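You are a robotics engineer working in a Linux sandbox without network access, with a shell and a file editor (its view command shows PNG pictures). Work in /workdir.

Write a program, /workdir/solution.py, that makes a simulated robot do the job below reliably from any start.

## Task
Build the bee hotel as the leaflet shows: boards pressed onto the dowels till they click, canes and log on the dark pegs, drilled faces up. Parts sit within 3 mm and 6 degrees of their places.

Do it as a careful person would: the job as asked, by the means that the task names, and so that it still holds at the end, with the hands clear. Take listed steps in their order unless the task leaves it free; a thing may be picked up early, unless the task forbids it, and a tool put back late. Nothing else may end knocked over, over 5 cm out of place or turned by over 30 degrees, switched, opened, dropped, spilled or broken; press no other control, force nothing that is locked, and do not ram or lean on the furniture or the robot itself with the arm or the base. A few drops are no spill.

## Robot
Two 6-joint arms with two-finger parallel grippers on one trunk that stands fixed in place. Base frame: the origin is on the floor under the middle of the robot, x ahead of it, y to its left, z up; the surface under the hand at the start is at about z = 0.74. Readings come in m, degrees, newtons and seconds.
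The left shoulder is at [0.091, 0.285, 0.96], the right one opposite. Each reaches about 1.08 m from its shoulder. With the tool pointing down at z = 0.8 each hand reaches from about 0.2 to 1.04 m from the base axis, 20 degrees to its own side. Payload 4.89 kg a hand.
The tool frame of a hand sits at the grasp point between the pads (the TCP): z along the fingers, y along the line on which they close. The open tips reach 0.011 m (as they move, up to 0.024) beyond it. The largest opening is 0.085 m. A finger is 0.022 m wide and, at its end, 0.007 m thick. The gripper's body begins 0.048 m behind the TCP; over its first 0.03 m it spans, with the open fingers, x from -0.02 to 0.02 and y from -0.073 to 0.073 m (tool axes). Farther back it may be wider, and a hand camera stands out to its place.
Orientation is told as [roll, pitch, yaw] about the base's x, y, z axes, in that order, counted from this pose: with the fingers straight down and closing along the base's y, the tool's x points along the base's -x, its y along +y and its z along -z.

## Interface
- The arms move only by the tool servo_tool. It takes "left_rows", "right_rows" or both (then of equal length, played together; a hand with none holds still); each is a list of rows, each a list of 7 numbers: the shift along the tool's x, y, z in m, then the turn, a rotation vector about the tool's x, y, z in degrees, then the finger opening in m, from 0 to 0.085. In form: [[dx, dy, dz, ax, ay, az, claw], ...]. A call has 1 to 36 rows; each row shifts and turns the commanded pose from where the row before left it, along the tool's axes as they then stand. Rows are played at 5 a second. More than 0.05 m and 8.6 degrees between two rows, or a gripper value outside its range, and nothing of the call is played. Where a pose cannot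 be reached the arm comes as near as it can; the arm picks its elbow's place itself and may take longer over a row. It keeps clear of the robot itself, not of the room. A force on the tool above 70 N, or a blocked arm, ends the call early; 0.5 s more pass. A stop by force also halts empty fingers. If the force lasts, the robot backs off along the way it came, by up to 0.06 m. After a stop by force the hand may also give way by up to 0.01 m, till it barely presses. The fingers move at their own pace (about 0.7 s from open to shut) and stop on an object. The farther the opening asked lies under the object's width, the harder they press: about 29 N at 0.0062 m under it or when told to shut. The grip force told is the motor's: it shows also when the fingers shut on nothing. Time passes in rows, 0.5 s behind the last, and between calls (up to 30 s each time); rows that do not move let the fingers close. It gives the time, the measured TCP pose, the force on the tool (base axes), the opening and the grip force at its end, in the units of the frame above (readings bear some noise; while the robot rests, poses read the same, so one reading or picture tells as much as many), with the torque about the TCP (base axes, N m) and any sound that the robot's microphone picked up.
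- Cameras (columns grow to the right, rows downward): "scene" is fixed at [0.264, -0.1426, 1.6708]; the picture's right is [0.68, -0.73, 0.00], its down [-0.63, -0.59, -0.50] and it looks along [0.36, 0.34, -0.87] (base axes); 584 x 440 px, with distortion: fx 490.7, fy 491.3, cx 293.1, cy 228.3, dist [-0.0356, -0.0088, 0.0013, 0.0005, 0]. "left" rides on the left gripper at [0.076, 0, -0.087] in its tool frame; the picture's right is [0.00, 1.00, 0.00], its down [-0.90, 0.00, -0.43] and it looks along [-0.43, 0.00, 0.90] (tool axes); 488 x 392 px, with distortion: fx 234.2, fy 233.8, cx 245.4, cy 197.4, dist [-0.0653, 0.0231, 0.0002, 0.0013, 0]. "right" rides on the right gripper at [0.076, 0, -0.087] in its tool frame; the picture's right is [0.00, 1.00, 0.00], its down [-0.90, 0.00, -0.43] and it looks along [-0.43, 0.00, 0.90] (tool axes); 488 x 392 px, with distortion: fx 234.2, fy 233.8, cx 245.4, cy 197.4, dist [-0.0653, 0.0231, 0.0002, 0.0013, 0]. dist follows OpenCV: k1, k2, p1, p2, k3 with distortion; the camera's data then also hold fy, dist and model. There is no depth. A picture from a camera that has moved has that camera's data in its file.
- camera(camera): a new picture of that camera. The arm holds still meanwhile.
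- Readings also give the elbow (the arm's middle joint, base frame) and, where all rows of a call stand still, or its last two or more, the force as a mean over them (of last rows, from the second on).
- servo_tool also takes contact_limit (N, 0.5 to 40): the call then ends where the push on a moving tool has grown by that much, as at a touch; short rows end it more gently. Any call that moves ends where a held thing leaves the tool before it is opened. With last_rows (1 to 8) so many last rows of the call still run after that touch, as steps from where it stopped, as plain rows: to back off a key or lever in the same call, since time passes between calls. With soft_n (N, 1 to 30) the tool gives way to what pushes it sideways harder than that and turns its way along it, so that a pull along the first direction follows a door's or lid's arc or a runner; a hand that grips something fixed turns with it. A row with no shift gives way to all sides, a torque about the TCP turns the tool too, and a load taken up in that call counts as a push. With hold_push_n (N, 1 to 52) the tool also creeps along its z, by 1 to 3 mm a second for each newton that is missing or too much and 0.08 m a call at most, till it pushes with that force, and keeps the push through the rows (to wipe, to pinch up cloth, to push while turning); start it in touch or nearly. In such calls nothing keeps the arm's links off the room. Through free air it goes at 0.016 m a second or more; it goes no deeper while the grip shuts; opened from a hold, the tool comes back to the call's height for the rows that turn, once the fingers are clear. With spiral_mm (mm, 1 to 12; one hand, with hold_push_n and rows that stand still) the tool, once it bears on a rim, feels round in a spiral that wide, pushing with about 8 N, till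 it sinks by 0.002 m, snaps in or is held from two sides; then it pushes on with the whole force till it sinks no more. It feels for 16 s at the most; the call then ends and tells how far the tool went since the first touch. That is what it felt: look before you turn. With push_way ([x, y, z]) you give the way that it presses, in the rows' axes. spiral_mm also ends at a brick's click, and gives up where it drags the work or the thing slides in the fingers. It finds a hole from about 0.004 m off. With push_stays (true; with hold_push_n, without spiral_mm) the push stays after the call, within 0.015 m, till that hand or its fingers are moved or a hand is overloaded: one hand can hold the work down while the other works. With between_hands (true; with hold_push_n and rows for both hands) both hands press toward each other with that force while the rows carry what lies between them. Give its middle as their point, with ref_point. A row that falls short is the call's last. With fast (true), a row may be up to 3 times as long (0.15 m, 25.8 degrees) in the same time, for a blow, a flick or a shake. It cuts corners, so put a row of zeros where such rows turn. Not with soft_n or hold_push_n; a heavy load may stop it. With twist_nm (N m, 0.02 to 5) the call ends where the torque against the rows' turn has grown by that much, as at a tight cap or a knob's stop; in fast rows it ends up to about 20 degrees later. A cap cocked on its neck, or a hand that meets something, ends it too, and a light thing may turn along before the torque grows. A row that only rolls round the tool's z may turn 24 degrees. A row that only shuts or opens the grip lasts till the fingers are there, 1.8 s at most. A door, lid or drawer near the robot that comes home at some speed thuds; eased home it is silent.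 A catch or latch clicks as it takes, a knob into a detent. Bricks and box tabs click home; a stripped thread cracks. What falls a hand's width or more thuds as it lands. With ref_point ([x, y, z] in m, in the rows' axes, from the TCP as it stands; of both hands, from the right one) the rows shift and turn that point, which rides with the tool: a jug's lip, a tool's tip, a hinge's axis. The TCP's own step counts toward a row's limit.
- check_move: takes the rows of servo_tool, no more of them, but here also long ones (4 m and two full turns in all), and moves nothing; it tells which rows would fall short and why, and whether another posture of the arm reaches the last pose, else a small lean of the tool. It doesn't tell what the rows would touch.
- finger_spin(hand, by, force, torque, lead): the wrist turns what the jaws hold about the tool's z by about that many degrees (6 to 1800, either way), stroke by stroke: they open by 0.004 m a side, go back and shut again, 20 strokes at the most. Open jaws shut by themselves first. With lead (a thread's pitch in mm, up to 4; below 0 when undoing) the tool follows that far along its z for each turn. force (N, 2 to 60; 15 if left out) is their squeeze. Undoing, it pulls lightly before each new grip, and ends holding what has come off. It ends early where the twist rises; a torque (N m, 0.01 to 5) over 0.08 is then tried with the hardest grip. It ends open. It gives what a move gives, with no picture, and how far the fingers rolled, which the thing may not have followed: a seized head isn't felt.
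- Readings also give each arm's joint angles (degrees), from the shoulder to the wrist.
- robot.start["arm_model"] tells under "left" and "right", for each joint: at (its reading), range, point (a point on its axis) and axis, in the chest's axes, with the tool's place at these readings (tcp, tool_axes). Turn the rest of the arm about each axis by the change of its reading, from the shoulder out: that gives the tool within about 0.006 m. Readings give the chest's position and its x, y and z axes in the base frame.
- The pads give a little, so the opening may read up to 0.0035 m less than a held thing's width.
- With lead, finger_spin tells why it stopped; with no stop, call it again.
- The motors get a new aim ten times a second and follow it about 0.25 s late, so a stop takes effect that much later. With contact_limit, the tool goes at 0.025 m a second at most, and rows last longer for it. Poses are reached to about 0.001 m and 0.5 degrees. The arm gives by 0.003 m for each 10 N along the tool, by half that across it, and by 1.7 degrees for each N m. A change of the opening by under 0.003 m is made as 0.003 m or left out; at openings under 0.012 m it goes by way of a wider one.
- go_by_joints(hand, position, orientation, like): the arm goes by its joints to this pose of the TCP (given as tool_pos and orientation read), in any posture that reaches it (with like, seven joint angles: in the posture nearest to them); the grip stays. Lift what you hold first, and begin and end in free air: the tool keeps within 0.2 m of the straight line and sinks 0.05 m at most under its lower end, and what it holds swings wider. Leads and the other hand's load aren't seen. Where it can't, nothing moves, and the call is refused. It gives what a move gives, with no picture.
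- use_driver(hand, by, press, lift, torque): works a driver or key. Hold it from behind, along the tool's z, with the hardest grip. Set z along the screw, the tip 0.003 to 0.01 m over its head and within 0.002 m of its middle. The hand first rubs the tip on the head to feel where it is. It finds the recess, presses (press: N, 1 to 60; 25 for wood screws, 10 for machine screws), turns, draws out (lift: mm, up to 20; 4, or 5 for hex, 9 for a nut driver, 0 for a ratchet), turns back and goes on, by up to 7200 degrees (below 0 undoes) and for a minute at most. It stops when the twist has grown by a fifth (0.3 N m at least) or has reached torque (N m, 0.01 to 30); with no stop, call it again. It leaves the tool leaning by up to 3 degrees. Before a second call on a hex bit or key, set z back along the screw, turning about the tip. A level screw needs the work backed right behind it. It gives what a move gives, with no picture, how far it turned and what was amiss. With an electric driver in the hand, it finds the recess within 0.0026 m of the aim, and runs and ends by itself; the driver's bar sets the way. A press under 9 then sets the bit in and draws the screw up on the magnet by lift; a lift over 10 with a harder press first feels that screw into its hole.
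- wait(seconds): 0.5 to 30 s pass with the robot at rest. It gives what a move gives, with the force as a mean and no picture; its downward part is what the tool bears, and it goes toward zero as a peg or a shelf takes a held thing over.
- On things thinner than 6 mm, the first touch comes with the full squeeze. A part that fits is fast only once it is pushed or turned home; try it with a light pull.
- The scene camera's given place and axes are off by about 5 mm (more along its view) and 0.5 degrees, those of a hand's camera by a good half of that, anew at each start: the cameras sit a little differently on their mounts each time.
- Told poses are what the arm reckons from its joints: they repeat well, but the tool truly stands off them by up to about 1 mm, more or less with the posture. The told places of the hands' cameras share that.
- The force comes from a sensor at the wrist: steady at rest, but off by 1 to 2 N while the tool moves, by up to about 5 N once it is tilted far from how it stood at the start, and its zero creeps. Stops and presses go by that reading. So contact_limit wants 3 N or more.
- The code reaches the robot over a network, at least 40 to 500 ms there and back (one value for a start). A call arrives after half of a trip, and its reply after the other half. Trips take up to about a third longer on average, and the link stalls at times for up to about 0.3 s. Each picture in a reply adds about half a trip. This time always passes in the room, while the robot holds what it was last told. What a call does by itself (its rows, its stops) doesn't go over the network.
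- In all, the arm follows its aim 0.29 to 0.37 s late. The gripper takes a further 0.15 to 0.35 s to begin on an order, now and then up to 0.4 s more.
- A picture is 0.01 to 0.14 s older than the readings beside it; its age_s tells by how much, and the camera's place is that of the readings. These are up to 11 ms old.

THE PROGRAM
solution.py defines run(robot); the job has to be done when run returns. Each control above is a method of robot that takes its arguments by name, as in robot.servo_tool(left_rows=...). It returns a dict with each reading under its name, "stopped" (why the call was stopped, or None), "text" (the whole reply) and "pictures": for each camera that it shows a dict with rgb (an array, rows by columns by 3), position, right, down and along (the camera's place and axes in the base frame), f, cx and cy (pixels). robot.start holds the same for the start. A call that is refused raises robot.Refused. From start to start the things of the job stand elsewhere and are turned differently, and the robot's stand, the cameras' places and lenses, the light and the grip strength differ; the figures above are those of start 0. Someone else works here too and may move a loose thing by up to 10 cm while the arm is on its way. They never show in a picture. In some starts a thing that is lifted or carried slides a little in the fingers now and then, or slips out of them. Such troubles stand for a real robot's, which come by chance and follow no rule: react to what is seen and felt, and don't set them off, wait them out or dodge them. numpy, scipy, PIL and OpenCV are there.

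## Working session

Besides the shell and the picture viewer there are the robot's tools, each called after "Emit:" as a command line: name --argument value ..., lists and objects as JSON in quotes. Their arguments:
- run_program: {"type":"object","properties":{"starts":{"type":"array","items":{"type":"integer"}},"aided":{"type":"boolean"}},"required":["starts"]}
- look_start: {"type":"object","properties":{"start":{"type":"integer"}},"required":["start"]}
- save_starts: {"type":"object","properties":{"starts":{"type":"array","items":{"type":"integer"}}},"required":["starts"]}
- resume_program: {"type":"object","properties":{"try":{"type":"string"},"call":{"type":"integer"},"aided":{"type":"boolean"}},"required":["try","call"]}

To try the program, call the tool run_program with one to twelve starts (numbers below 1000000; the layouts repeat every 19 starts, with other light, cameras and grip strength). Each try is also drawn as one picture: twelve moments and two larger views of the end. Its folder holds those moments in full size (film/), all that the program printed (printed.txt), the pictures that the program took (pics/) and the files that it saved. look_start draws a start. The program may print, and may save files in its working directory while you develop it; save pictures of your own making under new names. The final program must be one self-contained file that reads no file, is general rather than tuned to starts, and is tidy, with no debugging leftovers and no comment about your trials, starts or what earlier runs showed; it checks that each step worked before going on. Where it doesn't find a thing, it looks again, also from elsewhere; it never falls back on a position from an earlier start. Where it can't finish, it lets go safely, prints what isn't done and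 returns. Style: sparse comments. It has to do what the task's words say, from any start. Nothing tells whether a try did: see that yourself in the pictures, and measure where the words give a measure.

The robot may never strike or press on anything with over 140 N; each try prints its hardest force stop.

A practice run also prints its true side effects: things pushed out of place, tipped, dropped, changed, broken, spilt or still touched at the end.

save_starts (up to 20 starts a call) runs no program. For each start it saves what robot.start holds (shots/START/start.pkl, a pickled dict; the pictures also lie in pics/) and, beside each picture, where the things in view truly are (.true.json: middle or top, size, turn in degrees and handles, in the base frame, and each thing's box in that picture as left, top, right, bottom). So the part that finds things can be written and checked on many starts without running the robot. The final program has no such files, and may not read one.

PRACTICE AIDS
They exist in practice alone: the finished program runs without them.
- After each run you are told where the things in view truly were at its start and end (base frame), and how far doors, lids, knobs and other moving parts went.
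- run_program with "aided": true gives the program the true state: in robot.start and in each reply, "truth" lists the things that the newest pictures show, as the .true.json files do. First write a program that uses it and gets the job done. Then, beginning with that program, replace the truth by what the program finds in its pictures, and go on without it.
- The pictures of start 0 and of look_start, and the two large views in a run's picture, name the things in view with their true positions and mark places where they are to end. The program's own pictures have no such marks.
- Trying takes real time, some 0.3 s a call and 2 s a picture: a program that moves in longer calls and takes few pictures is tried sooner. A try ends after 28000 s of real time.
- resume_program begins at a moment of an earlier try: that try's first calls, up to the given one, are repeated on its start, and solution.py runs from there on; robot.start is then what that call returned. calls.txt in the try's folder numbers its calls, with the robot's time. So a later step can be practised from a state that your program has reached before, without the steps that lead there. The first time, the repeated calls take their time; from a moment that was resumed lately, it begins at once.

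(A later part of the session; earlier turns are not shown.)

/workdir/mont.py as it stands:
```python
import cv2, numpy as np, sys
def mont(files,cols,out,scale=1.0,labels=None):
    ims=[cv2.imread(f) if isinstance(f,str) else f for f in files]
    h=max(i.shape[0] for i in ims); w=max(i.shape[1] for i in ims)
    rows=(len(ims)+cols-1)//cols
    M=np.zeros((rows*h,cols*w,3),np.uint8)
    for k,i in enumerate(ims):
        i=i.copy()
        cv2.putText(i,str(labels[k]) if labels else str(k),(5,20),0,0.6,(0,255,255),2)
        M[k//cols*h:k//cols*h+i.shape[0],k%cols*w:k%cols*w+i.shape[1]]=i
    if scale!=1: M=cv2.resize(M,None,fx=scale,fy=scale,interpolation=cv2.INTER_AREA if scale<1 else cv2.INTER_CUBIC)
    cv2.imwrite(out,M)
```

Emit:
run_program --starts '[1024,1025,1026,1027,1028,1029,1030,1031,1032,1033,1034,1035]' --aided false

```text
start 1024: the program ran to its end; ended at 1467 s after 772 calls; force stops 0; side effects: none; picture: runs/046_start1024/film.png
truly, at the start (base frame, m): back board middle [0.714, 0.306, 0.796], turned 103.0 degrees; cross board middle [0.704, 0.502, 0.783], turned -98.0 degrees; cross board middle [0.764, 0.494, 0.783], turned -98.0 degrees; cross board middle [0.823, 0.486, 0.783], turned -98.0 degrees; side board middle [0.89, 0.129, 0.783], turned -100.0 degrees; roof board middle [0.701, 0.631, 0.798], turned -91.0 degrees; side board middle [0.879, 0.07, 0.783], turned -100.0 degrees; roof board middle [0.767, 0.629, 0.798], turned -91.0 degrees; drilled block middle [0.729, -0.005, 0.782], turned 75.0 degrees; drilled block middle [0.767, 0.096, 0.782], turned -165.0 degrees; drilled log middle [0.626, -0.117, 0.782], turned -68.0 degrees; bamboo cane middle [0.859, -0.024, 0.794], turned -106.0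 degrees; bamboo cane middle [0.846, -0.07, 0.794], turned -106.0 degrees; bamboo cane middle [0.832, -0.116, 0.794], turned -106.0 degrees; bamboo cane middle [0.906, -0.037, 0.794], turned -106.0 degrees; bamboo cane middle [0.892, -0.083, 0.794], turned -106.0 degrees
truly, at the end (base frame, m): back board middle [0.716, 0.303, 0.796], turned 102.0 degrees; cross board middle [0.74, 0.309, 0.787], turned 102.0 degrees; cross board middle [0.709, 0.302, 0.787], turned 102.0 degrees; cross board middle [0.798, 0.322, 0.787], turned 102.0 degrees; side board middle [0.765, 0.259, 0.787], turned -78.0 degrees; roof board middle [0.683, 0.255, 0.802], turned 148.0 degrees; side board middle [0.742, 0.364, 0.787], turned -77.0 degrees; roof board middle [0.666, 0.333, 0.802], turned -123.0 degrees; drilled block middle [0.774, 0.291, 0.794], turned 103.0 degrees; drilled block middle [0.764, 0.338, 0.794], turned 102.0 degrees; drilled log middle [0.679, 0.295, 0.795], turned -19.0 degrees; bamboo cane middle [0.72, 0.324, 0.795], turned -167.0 degrees; bamboo cane middle [0.729, 0.286, 0.795], turned -162.0 degrees; bamboo cane middle [0.733, 0.268, 0.795], turned -159.0 degrees; bamboo cane middle [0.7, 0.265, 0.795], turned -130.0 degrees; bamboo cane middle [0.716, 0.343, 0.795], turned -160.0 degrees
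The bee hotel is built.

start 1025: the program ran to its end; ended at 1674 s after 861 calls; force stops 0; side effects: none; picture: runs/046_start1025/film.png
truly, at the start (base frame, m): back board middle [0.646, 0.117, 0.796], turned 103.0 degrees; cross board middle [0.801, 0.321, 0.783], turned -75.0 degrees; cross board middle [0.859, 0.336, 0.783], turned -75.0 degrees; cross board middle [0.917, 0.351, 0.783], turned -75.0 degrees; side board middle [0.89, 0.012, 0.783], turned -118.0 degrees; roof board middle [0.64, 0.413, 0.798], turned -123.0 degrees; side board middle [0.862, -0.041, 0.783], turned -118.0 degrees; roof board middle [0.695, 0.377, 0.798], turned -123.0 degrees; drilled block middle [0.81, 0.208, 0.782], turned 157.0 degrees; drilled block middle [0.973, -0.312, 0.782], turned -130.0 degrees; drilled log middle [0.658, -0.146, 0.782], turned 116.0 degrees; bamboo cane middle [0.755, -0.122, 0.794], turned -92.0 degrees; bamboo cane middle [0.754, -0.17, 0.794], turned -92.0 degrees; bamboo cane middle [0.752, -0.218, 0.794], turned -92.0 degrees; bamboo cane middle [0.803, -0.124, 0.794], turned -92.0 degrees; bamboo cane middle [0.801, -0.172, 0.794], turned -92.0 degrees
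truly, at the end (base frame, m): back board middle [0.652, 0.118, 0.796], turned 103.0 degrees; cross board middle [0.676, 0.124, 0.787], turned -77.0 degrees; cross board middle [0.645, 0.117, 0.787], turned -77.0 degrees; cross board middle [0.734, 0.137, 0.787], turned -77.0 degrees; side board middle [0.677, 0.18, 0.787], turned 103.0 degrees; roof board middle [0.62, 0.07, 0.802], turned 148.0 degrees; side board middle [0.702, 0.074, 0.787], turned -77.0 degrees; roof board middle [0.602, 0.148, 0.802], turned -122.0 degrees; drilled block middle [0.71, 0.107, 0.794], turned -167.0 degrees; drilled block middle [0.699, 0.154, 0.794], turned -167.0 degrees; drilled log middle [0.616, 0.11, 0.795], turned -97.0 degrees; bamboo cane middle [0.656, 0.139, 0.795], turned -143.0 degrees; bamboo cane middle [0.665, 0.102, 0.795], turned -145.0 degrees; bamboo cane middle [0.661, 0.12, 0.795], turned -145.0 degrees; bamboo cane middle [0.636, 0.08, 0.795], turned -132.0 degrees; bamboo cane middle [0.621, 0.146, 0.795], turned 5.0 degrees
part 13: the log left the left hand
The bee hotel is built.

start 1026: the program ran to its end; ended at 1006 s after 614 calls; force stops 0; side effects: none; picture: runs/046_start1026/film.png
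truly, at the start (base frame, m): back board middle [0.677, 0.279, 0.796], turned -78.0 degrees; cross board middle [0.701, 0.496, 0.783], turned -108.0 degrees; cross board middle [0.758, 0.478, 0.783], turned -108.0 degrees; cross board middle [0.815, 0.459, 0.783], turned -108.0 degrees; side board middle [0.723, 0.13, 0.783], turned -85.0 degrees; roof board middle [0.576, 0.649, 0.798], turned -108.0 degrees; side board middle [0.728, 0.07, 0.783], turned -85.0 degrees; roof board middle [0.639, 0.629, 0.798], turned -108.0 degrees; drilled block middle [0.831, 0.256, 0.782], turned -16.0 degrees; drilled block middle [0.516, 0.133, 0.782], turned -164.0 degrees; drilled log middle [0.592, 0.094, 0.782], turned -152.0 degrees; bamboo cane middle [0.617, -0.03, 0.794], turned -99.0 degrees; bamboo cane middle [0.61, -0.078, 0.794], turned -99.0 degrees; bamboo cane middle [0.603, -0.125, 0.794], turned -99.0 degrees; bamboo cane middle [0.665, -0.037, 0.794], turned -99.0 degrees; bamboo cane middle [0.658, -0.085, 0.794], turned -99.0 degrees
truly, at the end (base frame, m): back board middle [0.671, 0.281, 0.796], turned -79.0 degrees; cross board middle [0.647, 0.276, 0.787], turned 101.0 degrees; cross board middle [0.678, 0.282, 0.787], turned 101.0 degrees; cross board middle [0.588, 0.265, 0.787], turned 101.0 degrees; side board middle [0.623, 0.327, 0.787], turned -79.0 degrees; roof board middle [0.705, 0.328, 0.802], turned 146.0 degrees; side board middle [0.643, 0.22, 0.787], turned -79.0 degrees; roof board middle [0.72, 0.249, 0.802], turned -124.0 degrees; drilled block middle [0.613, 0.294, 0.794], turned 11.0 degrees; drilled block middle [0.622, 0.247, 0.794], turned 101.0 degrees; drilled log middle [0.708, 0.287, 0.795], turned -127.0 degrees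; bamboo cane middle [0.662, 0.279, 0.795], turned -147.0 degrees; bamboo cane middle [0.701, 0.252, 0.795], turned 7.0 degrees; bamboo cane middle [0.689, 0.318, 0.795], turned -99.0 degrees; bamboo cane middle [0.665, 0.26, 0.795], turned -147.0 degrees; bamboo cane middle [0.67, 0.242, 0.795], turned -148.0 degrees
The bee hotel is built.

start 1027: the program ran to its end; ended at 1291 s after 531 calls; force stops 0; side effects: none; picture: runs/046_start1027/film.png
truly, at the start (base frame, m): back board middle [0.832, 0.268, 0.796], turned 4.0 degrees; cross board middle [0.615, 0.428, 0.783], turned -89.0 degrees; cross board middle [0.675, 0.43, 0.783], turned -89.0 degrees; cross board middle [0.735, 0.431, 0.783], turned -89.0 degrees; side board middle [0.704, 0.107, 0.783], turned -78.0 degrees; roof board middle [0.774, 0.594, 0.798], turned -128.0 degrees; side board middle [0.716, 0.048, 0.783], turned -78.0 degrees; roof board middle [0.826, 0.554, 0.798], turned -128.0 degrees; drilled block middle [0.921, 0.035, 0.782], turned 62.0 degrees; drilled block middle [0.644, -0.031, 0.782], turned -50.0 degrees; drilled log middle [0.669, 0.284, 0.782], turned -135.0 degrees; bamboo cane middle [0.732, -0.034, 0.794], turned -101.0 degrees; bamboo cane middle [0.723, -0.081, 0.794], turned -101.0 degrees; bamboo cane middle [0.713, -0.128, 0.794], turned -101.0 degrees; bamboo cane middle [0.779, -0.043, 0.794], turned -101.0 degrees; bamboo cane middle [0.77, -0.09, 0.794], turned -101.0 degrees
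truly, at the end (base frame, m): back board middle [0.897, 0.383, 0.796], turned -21.0 degrees; cross board middle [0.888, 0.36, 0.787], turned 159.0 degrees; cross board middle [0.881, 0.412, 0.795], turned 157.0 degrees; cross board middle [0.735, 0.431, 0.783], turned -89.0 degrees; side board middle [0.704, 0.107, 0.783], turned -78.0 degrees; roof board middle [0.774, 0.594, 0.798], turned -128.0 degrees; side board middle [0.716, 0.048, 0.783], turned -78.0 degrees; roof board middle [0.826, 0.554, 0.798], turned -128.0 degrees; drilled block middle [0.921, 0.035, 0.782], turned 62.0 degrees; drilled block middle [0.644, -0.031, 0.782], turned -50.0 degrees; drilled log middle [0.669, 0.284, 0.782], turned -135.0 degrees; bamboo cane middle [0.876, 0.382, 0.795], turned -84.0 degrees; bamboo cane middle [0.859, 0.389, 0.795], turned -84.0 degrees; bamboo cane middle [0.894, 0.374, 0.795], turned -88.0 degrees; bamboo cane middle [0.912, 0.368, 0.795], turned -77.0 degrees; bamboo cane middle [0.929, 0.362, 0.795], turned -88.0 degrees
part 7: the cross does not go in
part 7: the left hand met something on its way down
part 7: the left hand met something on its way down
part 7: the left hand met something on its way down
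part 7: the left hand met something on its way down
part 7: the left hand met something on its way down
part 7: the left hand met something on its way down
part 7: the left hand met something on its way down
part 7: the left hand met something on its way down
part 7: the left hand met something on its way down
Stopped: the left hand met something on its way down. Not built in: cross, cross, side, side, block, block, log, cane, cane, roof, roof

start 1028: the program ran to its end; ended at 1807 s after 941 calls; force stops 0; side effects: none; picture: runs/046_start1028/film.png
truly, at the start (base frame, m): back board middle [0.819, 0.183, 0.796], turned 102.0 degrees; cross board middle [0.699, 0.377, 0.783], turned -98.0 degrees; cross board middle [0.758, 0.369, 0.783], turned -98.0 degrees; cross board middle [0.818, 0.361, 0.783], turned -98.0 degrees; side board middle [0.73, 0.045, 0.783], turned -91.0 degrees; roof board middle [0.613, 0.543, 0.798], turned -88.0 degrees; side board middle [0.729, -0.015, 0.783], turned -91.0 degrees; roof board middle [0.679, 0.545, 0.798], turned -88.0 degrees; drilled block middle [0.622, 0.165, 0.782], turned -150.0 degrees; drilled block middle [0.815, -0.282, 0.782], turned 160.0 degrees; drilled log middle [0.628, -0.09, 0.782], turned 136.0 degrees; bamboo cane middle [0.695, -0.102, 0.794], turned -91.0 degrees; bamboo cane middle [0.694, -0.15, 0.794], turned -91.0 degrees; bamboo cane middle [0.693, -0.198, 0.794], turned -91.0 degrees; bamboo cane middle [0.743, -0.103, 0.794], turned -91.0 degrees; bamboo cane middle [0.742, -0.151, 0.794], turned -91.0 degrees
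truly, at the end (base frame, m): back board middle [0.824, 0.185, 0.796], turned 101.0 degrees; cross board middle [0.848, 0.19, 0.787], turned 101.0 degrees; cross board middle [0.817, 0.184, 0.787], turned 101.0 degrees; side board middle [0.873, 0.14, 0.787], turned -79.0 degrees; roof board middle [0.79, 0.138, 0.802], turned 147.0 degrees; side board middle [0.851, 0.246, 0.787], turned -79.0 degrees; roof board middle [0.775, 0.216, 0.802], turned -124.0 degrees; drilled block middle [0.882, 0.172, 0.794], turned 11.0 degrees; drilled block middle [0.873, 0.218, 0.794], turned -169.0 degrees; drilled log middle [0.787, 0.178, 0.795], turned -172.0 degrees; bamboo cane middle [0.84, 0.149, 0.795], turned 123.0 degrees; bamboo cane middle [0.836, 0.168, 0.795], turned -130.0 degrees; bamboo cane middle [0.829, 0.205, 0.795], turned -133.0 degrees; bamboo cane middle [0.833, 0.187, 0.795], turned -135.0 degrees; bamboo cane middle [0.807, 0.148, 0.795], turned -105.0 degrees; bamboo cane middle [0.794, 0.213, 0.795], turned 48.0 degrees
part 1: the cane left the left hand
part 11: the block left the left hand
part 12: the right hand did not get hold of the block
part 12: the block left the left hand
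part 13: the log left the left hand
The bee hotel is built.

start 1029: the program ran to its end; ended at 1147 s after 636 calls; force stops 0; side effects: none; picture: runs/046_start1029/film.png
truly, at the start (base frame, m): back board middle [0.689, 0.326, 0.796], turned 79.0 degrees; cross board middle [0.682, 0.498, 0.783], turned -95.0 degrees; cross board middle [0.742, 0.493, 0.783], turned -95.0 degrees; cross board middle [0.802, 0.488, 0.783], turned -95.0 degrees; side board middle [0.757, 0.168, 0.783], turned -97.0 degrees; roof board middle [0.79, 0.643, 0.798], turned -96.0 degrees; side board middle [0.75, 0.109, 0.783], turned -97.0 degrees; roof board middle [0.856, 0.636, 0.798], turned -96.0 degrees; drilled block middle [0.874, 0.285, 0.782], turned -167.0 degrees; drilled block middle [0.617, 0.094, 0.782], turned -103.0 degrees; drilled log middle [0.556, -0.047, 0.782], turned -127.0 degrees; bamboo cane middle [0.729, -0.028, 0.794], turned -97.0 degrees; bamboo cane middle [0.723, -0.075, 0.794], turned -97.0 degrees; bamboo cane middle [0.718, -0.123, 0.794], turned -97.0 degrees; bamboo cane middle [0.777, -0.033, 0.794], turned -97.0 degrees; bamboo cane middle [0.771, -0.081, 0.794], turned -97.0 degrees
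truly, at the end (base frame, m): back board middle [0.696, 0.323, 0.796], turned 78.0 degrees; cross board middle [0.72, 0.318, 0.787], turned -102.0 degrees; cross board middle [0.689, 0.324, 0.787], turned -102.0 degrees; cross board middle [0.778, 0.305, 0.787], turned -102.0 degrees; side board middle [0.722, 0.262, 0.787], turned -102.0 degrees; roof board middle [0.646, 0.293, 0.802], turned 123.0 degrees; side board middle [0.745, 0.367, 0.787], turned -102.0 degrees; roof board middle [0.663, 0.371, 0.802], turned -147.0 degrees; drilled block middle [0.754, 0.333, 0.794], turned -102.0 degrees; drilled block middle [0.744, 0.287, 0.794], turned -102.0 degrees; drilled log middle [0.658, 0.33, 0.795], turned -109.0 degrees; bamboo cane middle [0.7, 0.302, 0.795], turned 12.0 degrees; bamboo cane middle [0.696, 0.283, 0.795], turned 9.0 degrees; bamboo cane middle [0.708, 0.339, 0.795], turned 10.0 degrees; bamboo cane middle [0.705, 0.321, 0.795], turned 10.0 degrees; bamboo cane middle [0.713, 0.358, 0.795], turned 9.0 degrees
The bee hotel is built.

start 1030: the program ran to its end; ended at 1128 s after 636 calls; force stops 0; side effects: none; picture: runs/046_start1030/film.png
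truly, at the start (base frame, m): back board middle [0.627, 0.146, 0.796], turned 150.0 degrees; cross board middle [0.785, 0.374, 0.783], turned -69.0 degrees; cross board middle [0.841, 0.395, 0.783], turned -69.0 degrees; cross board middle [0.898, 0.416, 0.783], turned -69.0 degrees; side board middle [0.811, 0.126, 0.783], turned -83.0 degrees; roof board middle [0.651, 0.569, 0.798], turned -76.0 degrees; side board middle [0.818, 0.067, 0.783], turned -83.0 degrees; roof board middle [0.715, 0.585, 0.798], turned -76.0 degrees; drilled block middle [0.583, -0.154, 0.782], turned 12.0 degrees; drilled block middle [0.808, -0.261, 0.782], turned 110.0 degrees; drilled log middle [1.015, -0.011, 0.782], turned 136.0 degrees; bamboo cane middle [0.68, -0.03, 0.794], turned -105.0 degrees; bamboo cane middle [0.668, -0.076, 0.794], turned -105.0 degrees; bamboo cane middle [0.655, -0.123, 0.794], turned -105.0 degrees; bamboo cane middle [0.727, -0.043, 0.794], turned -105.0 degrees; bamboo cane middle [0.714, -0.089, 0.794], turned -105.0 degrees
truly, at the end (base frame, m): back board middle [0.631, 0.15, 0.796], turned 149.0 degrees; cross board middle [0.644, 0.171, 0.787], turned -31.0 degrees; cross board middle [0.627, 0.145, 0.787], turned -31.0 degrees; cross board middle [0.675, 0.223, 0.787], turned -31.0 degrees; side board middle [0.605, 0.212, 0.787], turned -31.0 degrees; roof board middle [0.643, 0.094, 0.802], turned -166.0 degrees; side board middle [0.697, 0.155, 0.787], turned -31.0 degrees; roof board middle [0.575, 0.135, 0.802], turned 104.0 degrees; drilled block middle [0.68, 0.184, 0.794], turned 149.0 degrees; drilled block middle [0.639, 0.209, 0.794], turned 59.0 degrees; drilled log middle [0.611, 0.118, 0.795], turned -25.0 degrees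; bamboo cane middle [0.647, 0.112, 0.795], turned -76.0 degrees; bamboo cane middle [0.603, 0.177, 0.795], turned -81.0 degrees; bamboo cane middle [0.667, 0.138, 0.795], turned -112.0 degrees; bamboo cane middle [0.636, 0.158, 0.795], turned -99.0 degrees; bamboo cane middle [0.652, 0.148, 0.795], turned -85.0 degrees
part 12: the block is not where it was
The bee hotel is built.

start 1031: the program ran to its end; ended at 1352 s after 656 calls; force stops 0; side effects: none; picture: runs/046_start1031/film.png
truly, at the start (base frame, m): back board middle [0.766, 0.28, 0.796], turned -88.0 degrees; cross board middle [0.679, 0.437, 0.783], turned -69.0 degrees; cross board middle [0.735, 0.458, 0.783], turned -69.0 degrees; cross board middle [0.791, 0.479, 0.783], turned -69.0 degrees; side board middle [0.703, 0.124, 0.783], turned -78.0 degrees; roof board middle [0.646, 0.661, 0.798], turned -92.0 degrees; side board middle [0.715, 0.065, 0.783], turned -78.0 degrees; roof board middle [0.712, 0.658, 0.798], turned -92.0 degrees; drilled block middle [0.629, 0.243, 0.782], turned 86.0 degrees; drilled block middle [0.612, -0.024, 0.782], turned 6.0 degrees; drilled log middle [0.778, -0.222, 0.782], turned 80.0 degrees; bamboo cane middle [0.737, -0.014, 0.794], turned -105.0 degrees; bamboo cane middle [0.724, -0.06, 0.794], turned -105.0 degrees; bamboo cane middle [0.712, -0.106, 0.794], turned -105.0 degrees; bamboo cane middle [0.783, -0.026, 0.794], turned -105.0 degrees; bamboo cane middle [0.771, -0.073, 0.794], turned -105.0 degrees
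truly, at the end (base frame, m): back board middle [0.76, 0.282, 0.796], turned -89.0 degrees; cross board middle [0.736, 0.282, 0.787], turned -89.0 degrees; cross board middle [0.767, 0.282, 0.787], turned -89.0 degrees; cross board middle [0.676, 0.281, 0.787], turned -89.0 degrees; side board middle [0.721, 0.335, 0.787], turned -89.0 degrees; roof board middle [0.802, 0.323, 0.802], turned 136.0 degrees; side board middle [0.722, 0.227, 0.787], turned -89.0 degrees; roof board middle [0.803, 0.243, 0.802], turned -134.0 degrees; drilled block middle [0.706, 0.306, 0.794], turned 91.0 degrees; drilled block middle [0.706, 0.257, 0.794], turned -89.0 degrees; drilled log middle [0.799, 0.282, 0.795], turned 113.0 degrees; bamboo cane middle [0.751, 0.3, 0.795], turned -144.0 degrees; bamboo cane middle [0.751, 0.282, 0.795], turned -167.0 degrees; bamboo cane middle [0.751, 0.32, 0.795], turned 23.0 degrees; bamboo cane middle [0.752, 0.263, 0.795], turned -169.0 degrees; bamboo cane middle [0.752, 0.244, 0.795], turned -138.0 degrees
The bee hotel is built.

start 1032: the program ran to its end; ended at 1187 s after 616 calls; force stops 0; side effects: none; picture: runs/046_start1032/film.png
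truly, at the start (base frame, m): back board middle [0.614, 0.197, 0.796], turned -96.0 degrees; cross board middle [0.653, 0.421, 0.783], turned -82.0 degrees; cross board middle [0.712, 0.43, 0.783], turned -82.0 degrees; cross board middle [0.772, 0.438, 0.783], turned -82.0 degrees; side board middle [0.734, 0.061, 0.783], turned -91.0 degrees; roof board middle [0.648, 0.57, 0.798], turned -92.0 degrees; side board middle [0.734, 0.001, 0.783], turned -91.0 degrees; roof board middle [0.714, 0.567, 0.798], turned -92.0 degrees; drilled block middle [0.567, 0.025, 0.782], turned 93.0 degrees; drilled block middle [0.574, -0.172, 0.782], turned -105.0 degrees; drilled log middle [0.52, -0.095, 0.782], turned 55.0 degrees; bamboo cane middle [0.68, -0.094, 0.794], turned -109.0 degrees; bamboo cane middle [0.664, -0.139, 0.794], turned -109.0 degrees; bamboo cane middle [0.649, -0.184, 0.794], turned -109.0 degrees; bamboo cane middle [0.725, -0.109, 0.794], turned -109.0 degrees; bamboo cane middle [0.71, -0.155, 0.794], turned -109.0 degrees
truly, at the end (base frame, m): back board middle [0.61, 0.199, 0.796], turned -97.0 degrees; cross board middle [0.585, 0.202, 0.787], turned 83.0 degrees; cross board middle [0.616, 0.198, 0.787], turned 83.0 degrees; cross board middle [0.526, 0.208, 0.787], turned 83.0 degrees; side board middle [0.577, 0.257, 0.787], turned -97.0 degrees; roof board middle [0.656, 0.234, 0.802], turned 128.0 degrees; side board middle [0.565, 0.149, 0.787], turned -97.0 degrees; roof board middle [0.647, 0.154, 0.802], turned -142.0 degrees; drilled block middle [0.553, 0.181, 0.794], turned -6.0 degrees; drilled block middle [0.558, 0.229, 0.794], turned -96.0 degrees; drilled log middle [0.647, 0.194, 0.795], turned 86.0 degrees; bamboo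 cane middle [0.6, 0.2, 0.795], turned -164.0 degrees; bamboo cane middle [0.603, 0.219, 0.795], turned -156.0 degrees; bamboo cane middle [0.606, 0.238, 0.795], turned 25.0 degrees; bamboo cane middle [0.598, 0.181, 0.795], turned -155.0 degrees; bamboo cane middle [0.597, 0.162, 0.795], turned -154.0 degrees
The bee hotel is built.

start 1033: the program ran to its end; ended at 2544 s after 1116 calls; force stops 0; side effects: bh log on the floor; picture: runs/046_start1033/film.png
truly, at the start (base frame, m): back board middle [0.626, 0.206, 0.796], turned 0.0 degrees; cross board middle [0.673, 0.429, 0.783], turned -98.0 degrees; cross board middle [0.732, 0.42, 0.783], turned -98.0 degrees; cross board middle [0.791, 0.412, 0.783], turned -98.0 degrees; side board middle [0.829, 0.173, 0.783], turned -66.0 degrees; roof board middle [0.622, 0.575, 0.798], turned -63.0 degrees; side board middle [0.854, 0.118, 0.783], turned -66.0 degrees; roof board middle [0.68, 0.606, 0.798], turned -63.0 degrees; drilled block middle [0.583, -0.06, 0.782], turned -82.0 degrees; drilled block middle [0.556, 0.052, 0.782], turned -160.0 degrees; drilled log middle [0.715, -0.181, 0.782], turned 104.0 degrees; bamboo cane middle [0.718, -0.018, 0.794], turned -72.0 degrees; bamboo cane middle [0.733, -0.064, 0.794], turned -72.0 degrees; bamboo cane middle [0.747, -0.11, 0.794], turned -72.0 degrees; bamboo cane middle [0.764, -0.004, 0.794], turned -72.0 degrees; bamboo cane middle [0.778, -0.049, 0.794], turned -72.0 degrees
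truly, at the end (base frame, m): back board middle [0.624, 0.2, 0.796], turned -1.0 degrees; cross board middle [0.624, 0.176, 0.787], turned 179.0 degrees; cross board middle [0.624, 0.207, 0.787], turned 179.0 degrees; cross board middle [0.623, 0.116, 0.787], turned 179.0 degrees; side board middle [0.57, 0.162, 0.787], turned 179.0 degrees; roof board middle [0.622, 0.575, 0.798], turned -63.0 degrees; side board middle [0.678, 0.161, 0.787], turned 179.0 degrees; roof board middle [0.68, 0.606, 0.798], turned -63.0 degrees; drilled block middle [0.6, 0.146, 0.794], turned 179.0 degrees; drilled block middle [0.647, 0.146, 0.794], turned 179.0 degrees; drilled log middle [0.602, -0.075, 0.022], turned -60.0 degrees; bamboo cane middle [0.624, 0.191, 0.795], turned -39.0 degrees; bamboo cane middle [0.586, 0.192, 0.795], turned -48.0 degrees; bamboo cane middle [0.747, -0.11, 0.794], turned -72.0 degrees; bamboo cane middle [0.606, 0.192, 0.795], turned -48.0 degrees; bamboo cane middle [0.662, 0.191, 0.795], turned -43.0 degrees
part 13: the log left the right hand
part 13: no log is to be seen
part 13: no log is to be seen
part 13: no log is to be seen
part 13: no log is to be seen
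part 13: no log is to be seen
part 13: no log is to be seen
part 13: no log is to be seen
part 13: no log is to be seen
part 13: no log is to be seen
Stopped: no log is to be seen. Not built in: log, cane, cane, roof, roof

start 1034: the program ran to its end; ended at 1071 s after 663 calls; force stops 0; side effects: none; picture: runs/046_start1034/film.png
truly, at the start (base frame, m): back board middle [0.768, 0.287, 0.796], turned -99.0 degrees; cross board middle [0.689, 0.451, 0.783], turned -77.0 degrees; cross board middle [0.748, 0.465, 0.783], turned -77.0 degrees; cross board middle [0.806, 0.478, 0.783], turned -77.0 degrees; side board middle [0.817, 0.121, 0.783], turned -93.0 degrees; roof board middle [0.671, 0.645, 0.798], turned -57.0 degrees; side board middle [0.814, 0.061, 0.783], turned -93.0 degrees; roof board middle [0.727, 0.681, 0.798], turned -57.0 degrees; drilled block middle [0.611, 0.219, 0.782], turned 43.0 degrees; drilled block middle [0.626, -0.048, 0.782], turned 103.0 degrees; drilled log middle [0.669, 0.128, 0.782], turned 170.0 degrees; bamboo cane middle [0.745, -0.032, 0.794], turned -99.0 degrees; bamboo cane middle [0.737, -0.079, 0.794], turned -99.0 degrees; bamboo cane middle [0.73, -0.127, 0.794], turned -99.0 degrees; bamboo cane middle [0.792, -0.04, 0.794], turned -99.0 degrees; bamboo cane middle [0.785, -0.087, 0.794], turned -99.0 degrees
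truly, at the end (base frame, m): back board middle [0.763, 0.286, 0.796], turned -98.0 degrees; cross board middle [0.739, 0.29, 0.787], turned -98.0 degrees; cross board middle [0.77, 0.285, 0.787], turned -98.0 degrees; cross board middle [0.68, 0.299, 0.787], turned -98.0 degrees; side board middle [0.733, 0.345, 0.787], turned -98.0 degrees; roof board middle [0.811, 0.32, 0.802], turned -53.0 degrees; side board middle [0.717, 0.239, 0.787], turned -98.0 degrees; roof board middle [0.799, 0.241, 0.802], turned 37.0 degrees; drilled block middle [0.713, 0.318, 0.794], turned 82.0 degrees; drilled block middle [0.706, 0.271, 0.794], turned 172.0 degrees; drilled log middle [0.801, 0.28, 0.795], turned 177.0 degrees; bamboo cane middle [0.757, 0.306, 0.795], turned 17.0 degrees; bamboo cane middle [0.76, 0.325, 0.795], turned 13.0 degrees; bamboo cane middle [0.755, 0.288, 0.795], turned 14.0 degrees; bamboo cane middle [0.752, 0.269, 0.795], turned 15.0 degrees; bamboo cane middle [0.749, 0.25, 0.795], turned -31.0 degrees
The bee hotel is built.

start 1035: the program ran to its end; ended at 1489 s after 727 calls; force stops 0; side effects: none; picture: runs/046_start1035/film.png
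truly, at the start (base frame, m): back board middle [0.812, 0.305, 0.796], turned 112.0 degrees; cross board middle [0.637, 0.474, 0.783], turned -88.0 degrees; cross board middle [0.697, 0.477, 0.783], turned -88.0 degrees; cross board middle [0.757, 0.479, 0.783], turned -88.0 degrees; side board middle [0.784, 0.13, 0.783], turned -97.0 degrees; roof board middle [0.689, 0.63, 0.798], turned -64.0 degrees; side board middle [0.776, 0.07, 0.783], turned -97.0 degrees; roof board middle [0.749, 0.658, 0.798], turned -64.0 degrees; drilled block middle [0.598, 0.302, 0.782], turned -54.0 degrees; drilled block middle [0.916, -0.171, 0.782], turned -171.0 degrees; drilled log middle [0.593, -0.028, 0.782], turned -111.0 degrees; bamboo cane middle [0.78, 0.009, 0.794], turned -91.0 degrees; bamboo cane middle [0.78, -0.039, 0.794], turned -91.0 degrees; bamboo cane middle [0.779, -0.087, 0.794], turned -91.0 degrees; bamboo cane middle [0.828, 0.008, 0.794], turned -91.0 degrees; bamboo cane middle [0.828, -0.04, 0.794], turned -91.0 degrees
truly, at the end (base frame, m): back board middle [0.817, 0.306, 0.796], turned 112.0 degrees; cross board middle [0.84, 0.315, 0.787], turned 112.0 degrees; cross board middle [0.811, 0.303, 0.787], turned 112.0 degrees; side board middle [0.873, 0.27, 0.787], turned -68.0 degrees; roof board middle [0.793, 0.253, 0.802], turned 157.0 degrees; side board middle [0.833, 0.371, 0.787], turned -68.0 degrees; roof board middle [0.763, 0.327, 0.802], turned -113.0 degrees; drilled block middle [0.877, 0.304, 0.794], turned -68.0 degrees; drilled block middle [0.86, 0.348, 0.794], turned 112.0 degrees; drilled log middle [0.782, 0.291, 0.795], turned -59.0 degrees; bamboo cane middle [0.84, 0.274, 0.795], turned -136.0 degrees; bamboo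 cane middle [0.833, 0.292, 0.795], turned -118.0 degrees; bamboo cane middle [0.819, 0.327, 0.795], turned -135.0 degrees; bamboo cane middle [0.826, 0.31, 0.795], turned -136.0 degrees; bamboo cane middle [0.807, 0.266, 0.795], turned -107.0 degrees; bamboo cane middle [0.812, 0.345, 0.795], turned -136.0 degrees
part 13: the log is not where it was
The bee hotel is built.
```

View /workdir/runs/046_start1027/film.png

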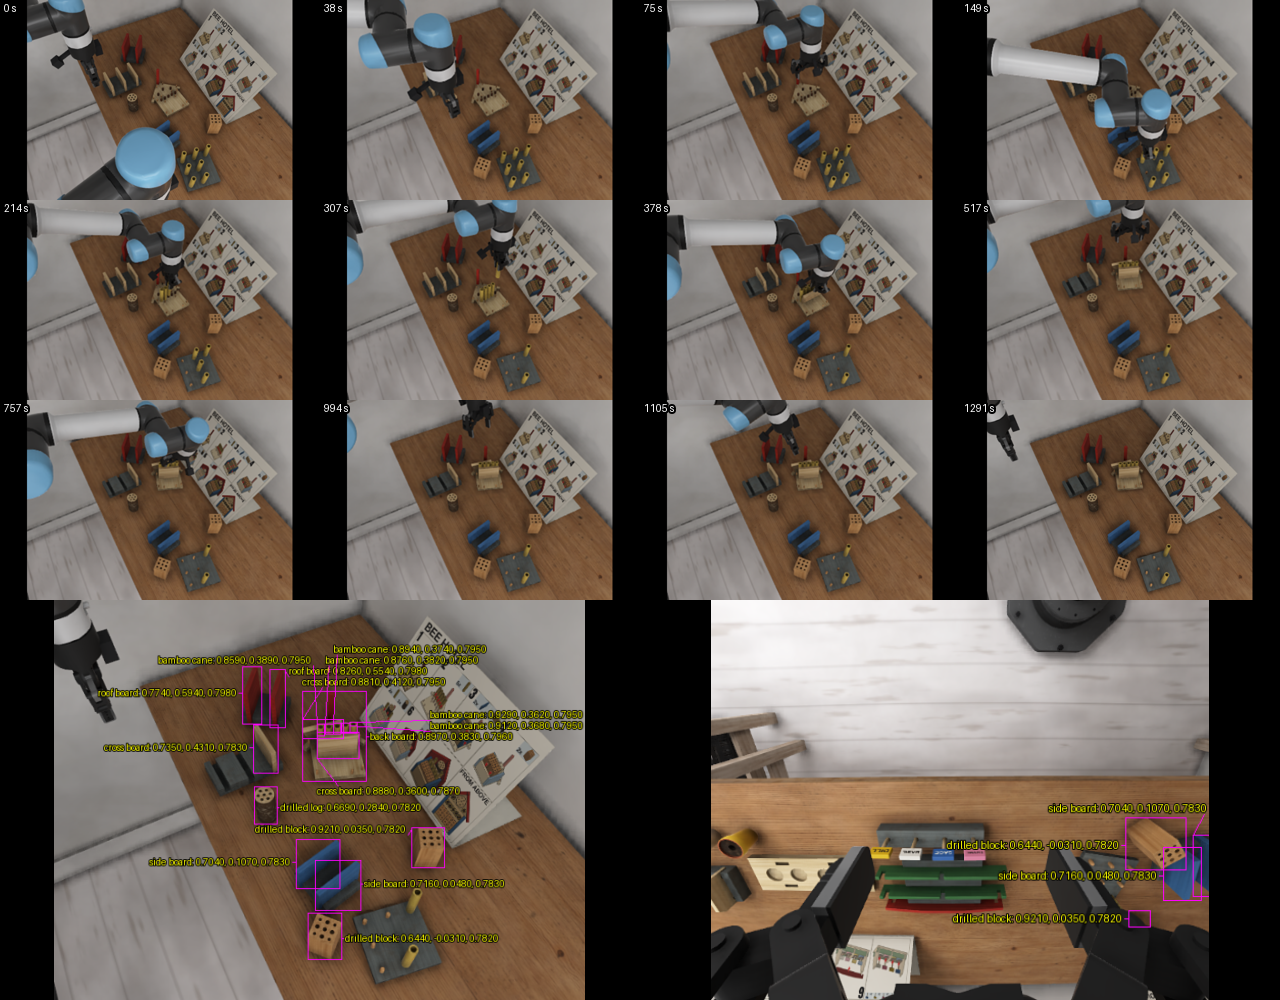

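```bash
cd /workdir; head -c 1500 runs/046_start1027/calls.txt; echo; wc -l runs/046_start1027/calls.txt; ls runs/046_start1027 runs/046_start1027/pics | head -30; cat seq.py
```

```text
1 1.9 s servo_tool
2 4.1 s servo_tool
3 5.2 s wait
4 5.3 s camera
5 7.8 s servo_tool
6 8.9 s wait
7 9.0 s camera
8 11.8 s servo_tool
9 12.9 s wait
10 13.0 s camera
11 15.4 s servo_tool
12 16.6 s wait
13 16.7 s camera
14 19.1 s servo_tool
15 22.2 s servo_tool
16 23.3 s wait
17 23.5 s camera
18 25.7 s servo_tool
19 26.8 s wait
20 26.9 s camera
21 30.4 s servo_tool
22 31.5 s wait
23 31.6 s camera
24 34.4 s servo_tool
25 35.5 s wait
26 35.6 s camera
27 38.1 s servo_tool
28 39.2 s wait
29 39.3 s camera
30 41.8 s servo_tool
31 42.9 s wait
32 43.0 s camera
33 57.0 s servo_tool
34 58.2 s wait
35 58.3 s camera
36 63.3 s servo_tool
37 64.4 s wait
38 64.5 s camera
39 67.5 s servo_tool
40 68.7 s wait
41 68.8 s camera
42 73.4 s servo_tool
43 74.5 s wait
44 74.6 s camera
45 109.6 s servo_tool
46 110.8 s wait
47 110.9 s camera
48 111.9 s servo_tool
49 115.1 s servo_tool
50 116.8 s servo_tool
51 118.4 s servo_tool
52 122.0 s servo_tool
53 123.1 s wait
54 123.2 s camera
55 126.1 s servo_tool
56 127.2 s wait
57 127.3 s camera
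58 132.7 s servo_tool
59 133.8 s wait
60 133.9 s camera
61 135.5 s servo_tool
62 137.9 s servo_tool
63 139.4 s servo_tool
64 141.2 s servo_tool
65 142.8 s servo_tool
66 143.9 s wait
67 144.0 s camera
68 147.8 s servo_tool
69 148.9 s wait
70 149.1 s camera
71 150.1 s servo_tool
72 153.3 s servo_tool
73 154.9 s servo_tool
74 156.4 s servo_tool
75 159.4 s servo_tool
76 160.5 s wait
77 160.6 s camera
78 163.3 s servo_tool
79 164.4 s wait
80 164.6 s camera
81 166.1 s servo_too
531 runs/046_start1027/calls.txt
runs/046_start1027:
calls.txt
film
film.png
pics
printed.txt
solution.py

runs/046_start1027/pics:
000_left.json
000_left.png
000_right.json
000_right.png
000_scene.json
000_scene.png
005_right.json
005_right.png
008_right.json
008_right.png
012_right.json
012_right.png
015_right.json
015_right.png
020_left.json
020_left.png
024_left.json
024_left.png
028_left.json
028_left.png
031_left.json
import sys,glob,json,cv2,numpy as np
from mont import mont
d=sys.argv[1]; a,b=int(sys.argv[2]),int(sys.argv[3]); cols=int(sys.argv[4]) if len(sys.argv)>4 else 5; step=int(sys.argv[5]) if len(sys.argv)>5 else 1
fs=sorted(glob.glob(f'runs/{d}/pics/*.png'),key=lambda f:int(f.split('/')[-1].split('_')[0]))
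calls=[l.split() for l in open(f'runs/{d}/calls.txt')]; cams=[c for c in calls if c[3]=='camera']
fs=[f for f in fs if not f.split('/')[-1].startswith('000')]
assert len(fs)==len(cams),(len(fs),len(cams))
sel=[(f,c) for f,c in zip(fs,cams) if a<=int(c[0])<=b][::step]
for f,c in sel: print(c[0],c[1],f.split('/')[-1],np.round(json.load(open(f[:-3]+'json'))['position'],3))
mont([f for f,c in sel],cols,'tmp/m.png',1500/cols/488 if cols>3 else 1,[c[0]+' '+c[1] for f,c in sel])
```

```bash
cd /workdir && sed -n 283,448p src/e_job.py
```

```text
        self.fresh, tare = [], arm.force[2]
        arm.seize(thing.kind, grip, T)
        note("weight", thing.kind, thing.upright, tare - arm.force[2])  #dev
        if thing.upright and thing.kind in DOWEL_SPAN and tare - arm.force[2] > 2.6:
            arm.move(T, pace=0.005, contact_limit=10)
            arm.release(0.01)
            raise Trouble(f"something hangs on the {thing.kind}")
        self.missed.pop()

    def free_place(self, arm):
        """A pose on the table for the load, from which the left hand can take it in a better grip."""
        kind, H, width, grip = arm.load
        effort, rest = stance(kind, grip)
        if rest is None:
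            raise Trouble(f"the {kind} cannot be put down as it is held")
        better = [g for g in all_grips(kind) if g[1] < effort - effort % REGRIP] or [(hold(kind, 28), 0)]
        near = np.r_[(self.hotel.T[:2, 3] + arm.T[:2, 3]) / 2, TABLE]
        spots = self.bare_spots(near, 0.045 if rest[2, 2] > 0.9 else 0.07)
        for show_ends, P in itertools.product((True, False) if kind == "roof" and self.unsure else (False,), spots):
            if not self.left.reaches(raised(pose(P), 0.135) @ hold(kind, 20), spare=0.04):
                continue
            options = []
            for yaw in range(0, 360, 20):
                thing = Thing(kind, flat(*P[:2], 0, yaw) @ rest)
                T = thing.T @ grip
                if show_ends and abs(thing.T[:3, 1] @ unit(P - arm.base)) < 0.7 or not arm.reaches(T):
                    continue
                if self.bench.room(apply(thing.T, thing.shape.corners)).min() > 0.015 and min(thing.gap(t) for t in self.things) > 0.028:
                    options.append((self.cost(arm, T, width), thing))
            for cost, thing in sorted(options, key=lambda o: o[0])[:5]:
                T = thing.T @ grip
                if np.isfinite(cost) and self.grasps([thing], [self.left], better) and arm.can(arm.above(T), T):
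                    return thing
        raise Trouble(f"there is no room for the {kind}")

    def set_down(self, arm):
        thing = self.free_place(arm)
        note("set_down", show(thing.T), show(thing.T @ inv(arm.load.H) @ pose(R=DOWN)))  #dev
        self.travel(arm, arm.above(thing.T @ inv(arm.load.H)))
        arm.gauge(arm.look())
        self.travel(arm, raised(thing.T, 0.03) @ inv(arm.load.H))
        if not arm.feel(0.04, 3):
            raise Trouble(f"the table is not felt under the {thing.kind}")
        thing.T = levelled(arm.T @ arm.load.H, thing.T)
        arm.release(0.016)
        arm.withdraw()
        if thing.upright and not self.unsure:
            self.loose.append(thing)
        else:
            self.follow(thing)

    def let_go(self, arm):
        """Lowers the load onto bare table just as it is held, and opens the fingers."""
        middle = apply(arm.T @ arm.load.H, SHAPES[arm.load.kind].middle) * [1, 1, 0] + TABLE * UP
        poses = (shifted(arm.T, P - middle) for P in self.bare_spots(middle, 0.07))
        self.travel(arm, arm.above(next((T for T in poses if arm.posture(T).spare > 0.02 and self.clears(arm, T)), arm.T)))
        arm.feel(lowest(arm.shape(), arm.T) - TABLE + 0.03, 3)
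        arm.release(0.016)
        arm.withdraw()

    def unload(self, arm):
        """Sets the load down in good order; where that fails, it is let go on the table all the same."""
        try:
            self.set_down(arm)
        finally:
            if arm.load:
                arm.withdraw(0)
                self.let_go(arm)

    def slide(self, thing, way):
        """Presses the shut fingers on a thing over the first of some spots, and draws it along the others."""
        top = 1 - thing.shape.hit(apply(inv(thing.T), (*way[0], 1)), -thing.T[2:3, :3], 0)[0]
        options = [(np.inf, None, None)]
        for arm, yaw, lean in itertools.product((self.left, self.right), range(0, 360, 30), (0, 25)):
            poses = [pose((*P, top), facing(yaw, lean)) @ pose((0, 0, -tip(0))) for P in way]
            if arm.reaches(*poses) and all(self.clears(arm, T, 0) for T in poses[::-3]):
                options.append((self.cost(arm, poses[0], 0, thing), arm, poses))
        cost, arm, poses = min(options, key=lambda o: o[0])
        if not np.isfinite(cost):
            raise Trouble(f"the {thing.kind} is out of reach")
        note("slide", arm.name, show(poses[0]), show(poses[-1]), cost)  #dev
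        arm.claw, self.fresh = 0, []
        self.travel(arm, raised(poses[0], 0.025))
        if not arm.feel(0.04, 4):
            raise Trouble(f"the {thing.kind} is not felt where it should be")
        poses = [raised(T, arm.T[2, 3] - T[2, 3]) for T in poses]
        arm.move(*poses[1:], pace=0.005, hold_push_n=8, push_way=(-arm.T[2, :3]).tolist(), contact_limit=20)
        note("slid", show(arm.T), arm.force)  #dev
        thing.T = shifted(thing.T, (arm.T - poses[0])[:3, 3] * [1, 1, 0])
        arm.move(raised(arm.T, 0.02), pace=0.008)

    def shove(self, thing):
        """Pushes a board that leans on something along its length, till one end gives a hold. Returns whether it could."""
        if thing.kind not in DOWEL_SPAN or abs(thing.T[2, 1]) > 0.96:
            return False
        along, hand, options = unit(np.cross(thing.T[:3, 1], UP)), gripper(0, True), [(np.inf,)]
        others = [t for t in self.things + self.racks if t is not thing]
        for way in (along, -along):
            moved = Thing(thing.kind, shifted(thing.T, SHOVE * way))
            if moved.middle[0] < self.bench.front + 0.045 or any(moved.gap(t) < min(thing.gap(t), 0) - 2 * MM for t in others):
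                continue
            room = min(self.bench.room(moved.middle[None] + thing.shape.radius * way)[0], 0.05)
            for arm, yaw, low in itertools.product((self.left, self.right), range(0, 360, 90), (0, 0.012)):
                P = thing.middle + low * np.cross(thing.T[:3, 1], along) - 8 * MM * UP
                T = pose(P, facing(heading(way) + yaw)) @ pose((0, 0, -tip(0)))
                start = next(W for W in (shifted(T, -2 * MM * k * way) for k in itertools.count(15)) if gap(hand, W, thing.shape, thing.T) > 6 * MM)
                end = shifted(start, (SHOVE + 7 * MM) * way)
                options.append((sum(self.cost(arm, W, 0, thing, 0) for W in (start, end)) + 40 * (low - room), arm, start, end))
        cost, *plan = min(options, key=lambda o: o[0])
        note("shove", thing.kind, show(thing.T), cost, true_load(None, thing))  #dev
        if np.isfinite(cost):
            arm, start, end = plan
            self.loose.remove(thing)
            arm.claw, self.fresh = 0, []
            self.travel(arm, start)
            arm.move(end, pace=0.005, contact_limit=4)
            arm.move(shifted(arm.T, (start - end)[:3, 3] / 4), pace=0.005)
            self.search(end[:3, 3])
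        return np.isfinite(cost)

    def ledges(self):
        """Places along the table's front edge where a level hand takes what juts out: its arm and two poses on its way."""
        found = {}
        for arm in (self.left, self.right):
            arm.fly(arm.rest)
        for y, slant, arm in itertools.product(np.arange(-0.3, self.bench.end - 0.1, 0.024), (60, 45, 30), (self.left, self.right)):
            R = turn("zyz", [-90 * arm.side, 90, -slant * arm.side])
            T = pose((self.bench.front - 0.012, y + 0.016 * arm.side, TABLE + 0.006), R) @ pose((0, 0, -tip(0.012)))
            before = shifted(T, (-0.065, 0.02 * arm.side, 0))
            outer, inner = arm.posture(before), arm.posture(T)
            roomy = inner.wrist[:, 0].max() < self.bench.front - 0.08 and max(*outer.wrist[:, 1], outer.elbow[1]) < self.bench.end - 0.06
            bent = all(abs(wrap(p.swing + slant * arm.side, 180)) < 75 for p in (outer, inner))
            if y not in found and roomy and bent and arm.can(arm.above(before), before, T, arm.above(T), arm.rest):
                found[y] = arm, before, T
        note("ledges", [(round(y, 2), a.name, round(heading(T[:3, 2]))) for y, (a, _, T) in found.items()])  #dev
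        return found

    def way_out(self, thing):
        """Spots along which a part gets clear of the others and comes to jut out at one of the ledges."""
        front, size = self.bench.front, thing.shape.radius
        cells = grid(np.array([[front + 0.018, BENCH[0, 1]], BENCH[1]]), TABLE + 5 * MM, 0.012)
        P = cells.reshape(-1, 3)
        strange = np.min([t.distances(P) for t in self.things + self.racks], 0) > 0.04
        room = np.minimum(self.bench.end - 0.08 - P[:, 1], np.where(strange & (P[:, 0] > front + size), self.bench.room(P), size))
        room = np.min([room] + [t.distances(P) for t in self.things + self.racks if t is not thing], 0)
        toll = 1 + ((size - room).clip(0) / 0.006) ** 2 + 3 * (P[:, 0] < front + size)
        toll = (toll + 200 * (self.bench.at(self.bench.heights, P + (size, 0, 0)) > 0)).reshape(cells.shape[:2])
        total = np.full(np.add(toll.shape, 2), np.inf)
        total[1, 1:-1] = [t if any(abs(y - ledge) < 6 * MM for ledge in self.ledges) else 1e4 for y, t in zip(cells[0, :, 1], toll[0])]
        moves = list(itertools.product((-1, 0, 1), repeat=2))
        for _, move in itertools.product(range(150), moves):
            total[1:-1, 1:-1] = np.minimum(total[1:-1, 1:-1], np.roll(total, move, (0, 1))[1:-1, 1:-1] + toll * np.hypot(*move))
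        at = np.add(np.unravel_index(np.argmin(np.linalg.norm(P - thing.middle, axis=1)), toll.shape), 1)
        way = [thing.middle[:2]]
        while len(way) < 2 or not np.array_equal(at, last):
            last, at = at, min((at + move for move in moves), key=lambda c: total[tuple(c)] + 0.9 * np.hypot(*c - at) * toll[tuple(at - 1)])
            way.append(cells[tuple(at - 1)][:2])
        return way

    def draw_out(self, thing):
        """Draws a part that gives no hold a stretch toward the table's edge; there a flat board is taken by its faces."""
        way = self.way_out(thing)
        lying = thing.kind in DOWEL_SPAN and apply(thing.T, thing.shape.corners)[:, 2].max() < TABLE + 0.014
        self.loose.remove(thing)
        self.slide(thing, way if lying and len(way) < 11 else way[: np.clip(len(way) - 7, 3, 25 if lying and thing.kind == "roof" else 9)])
```

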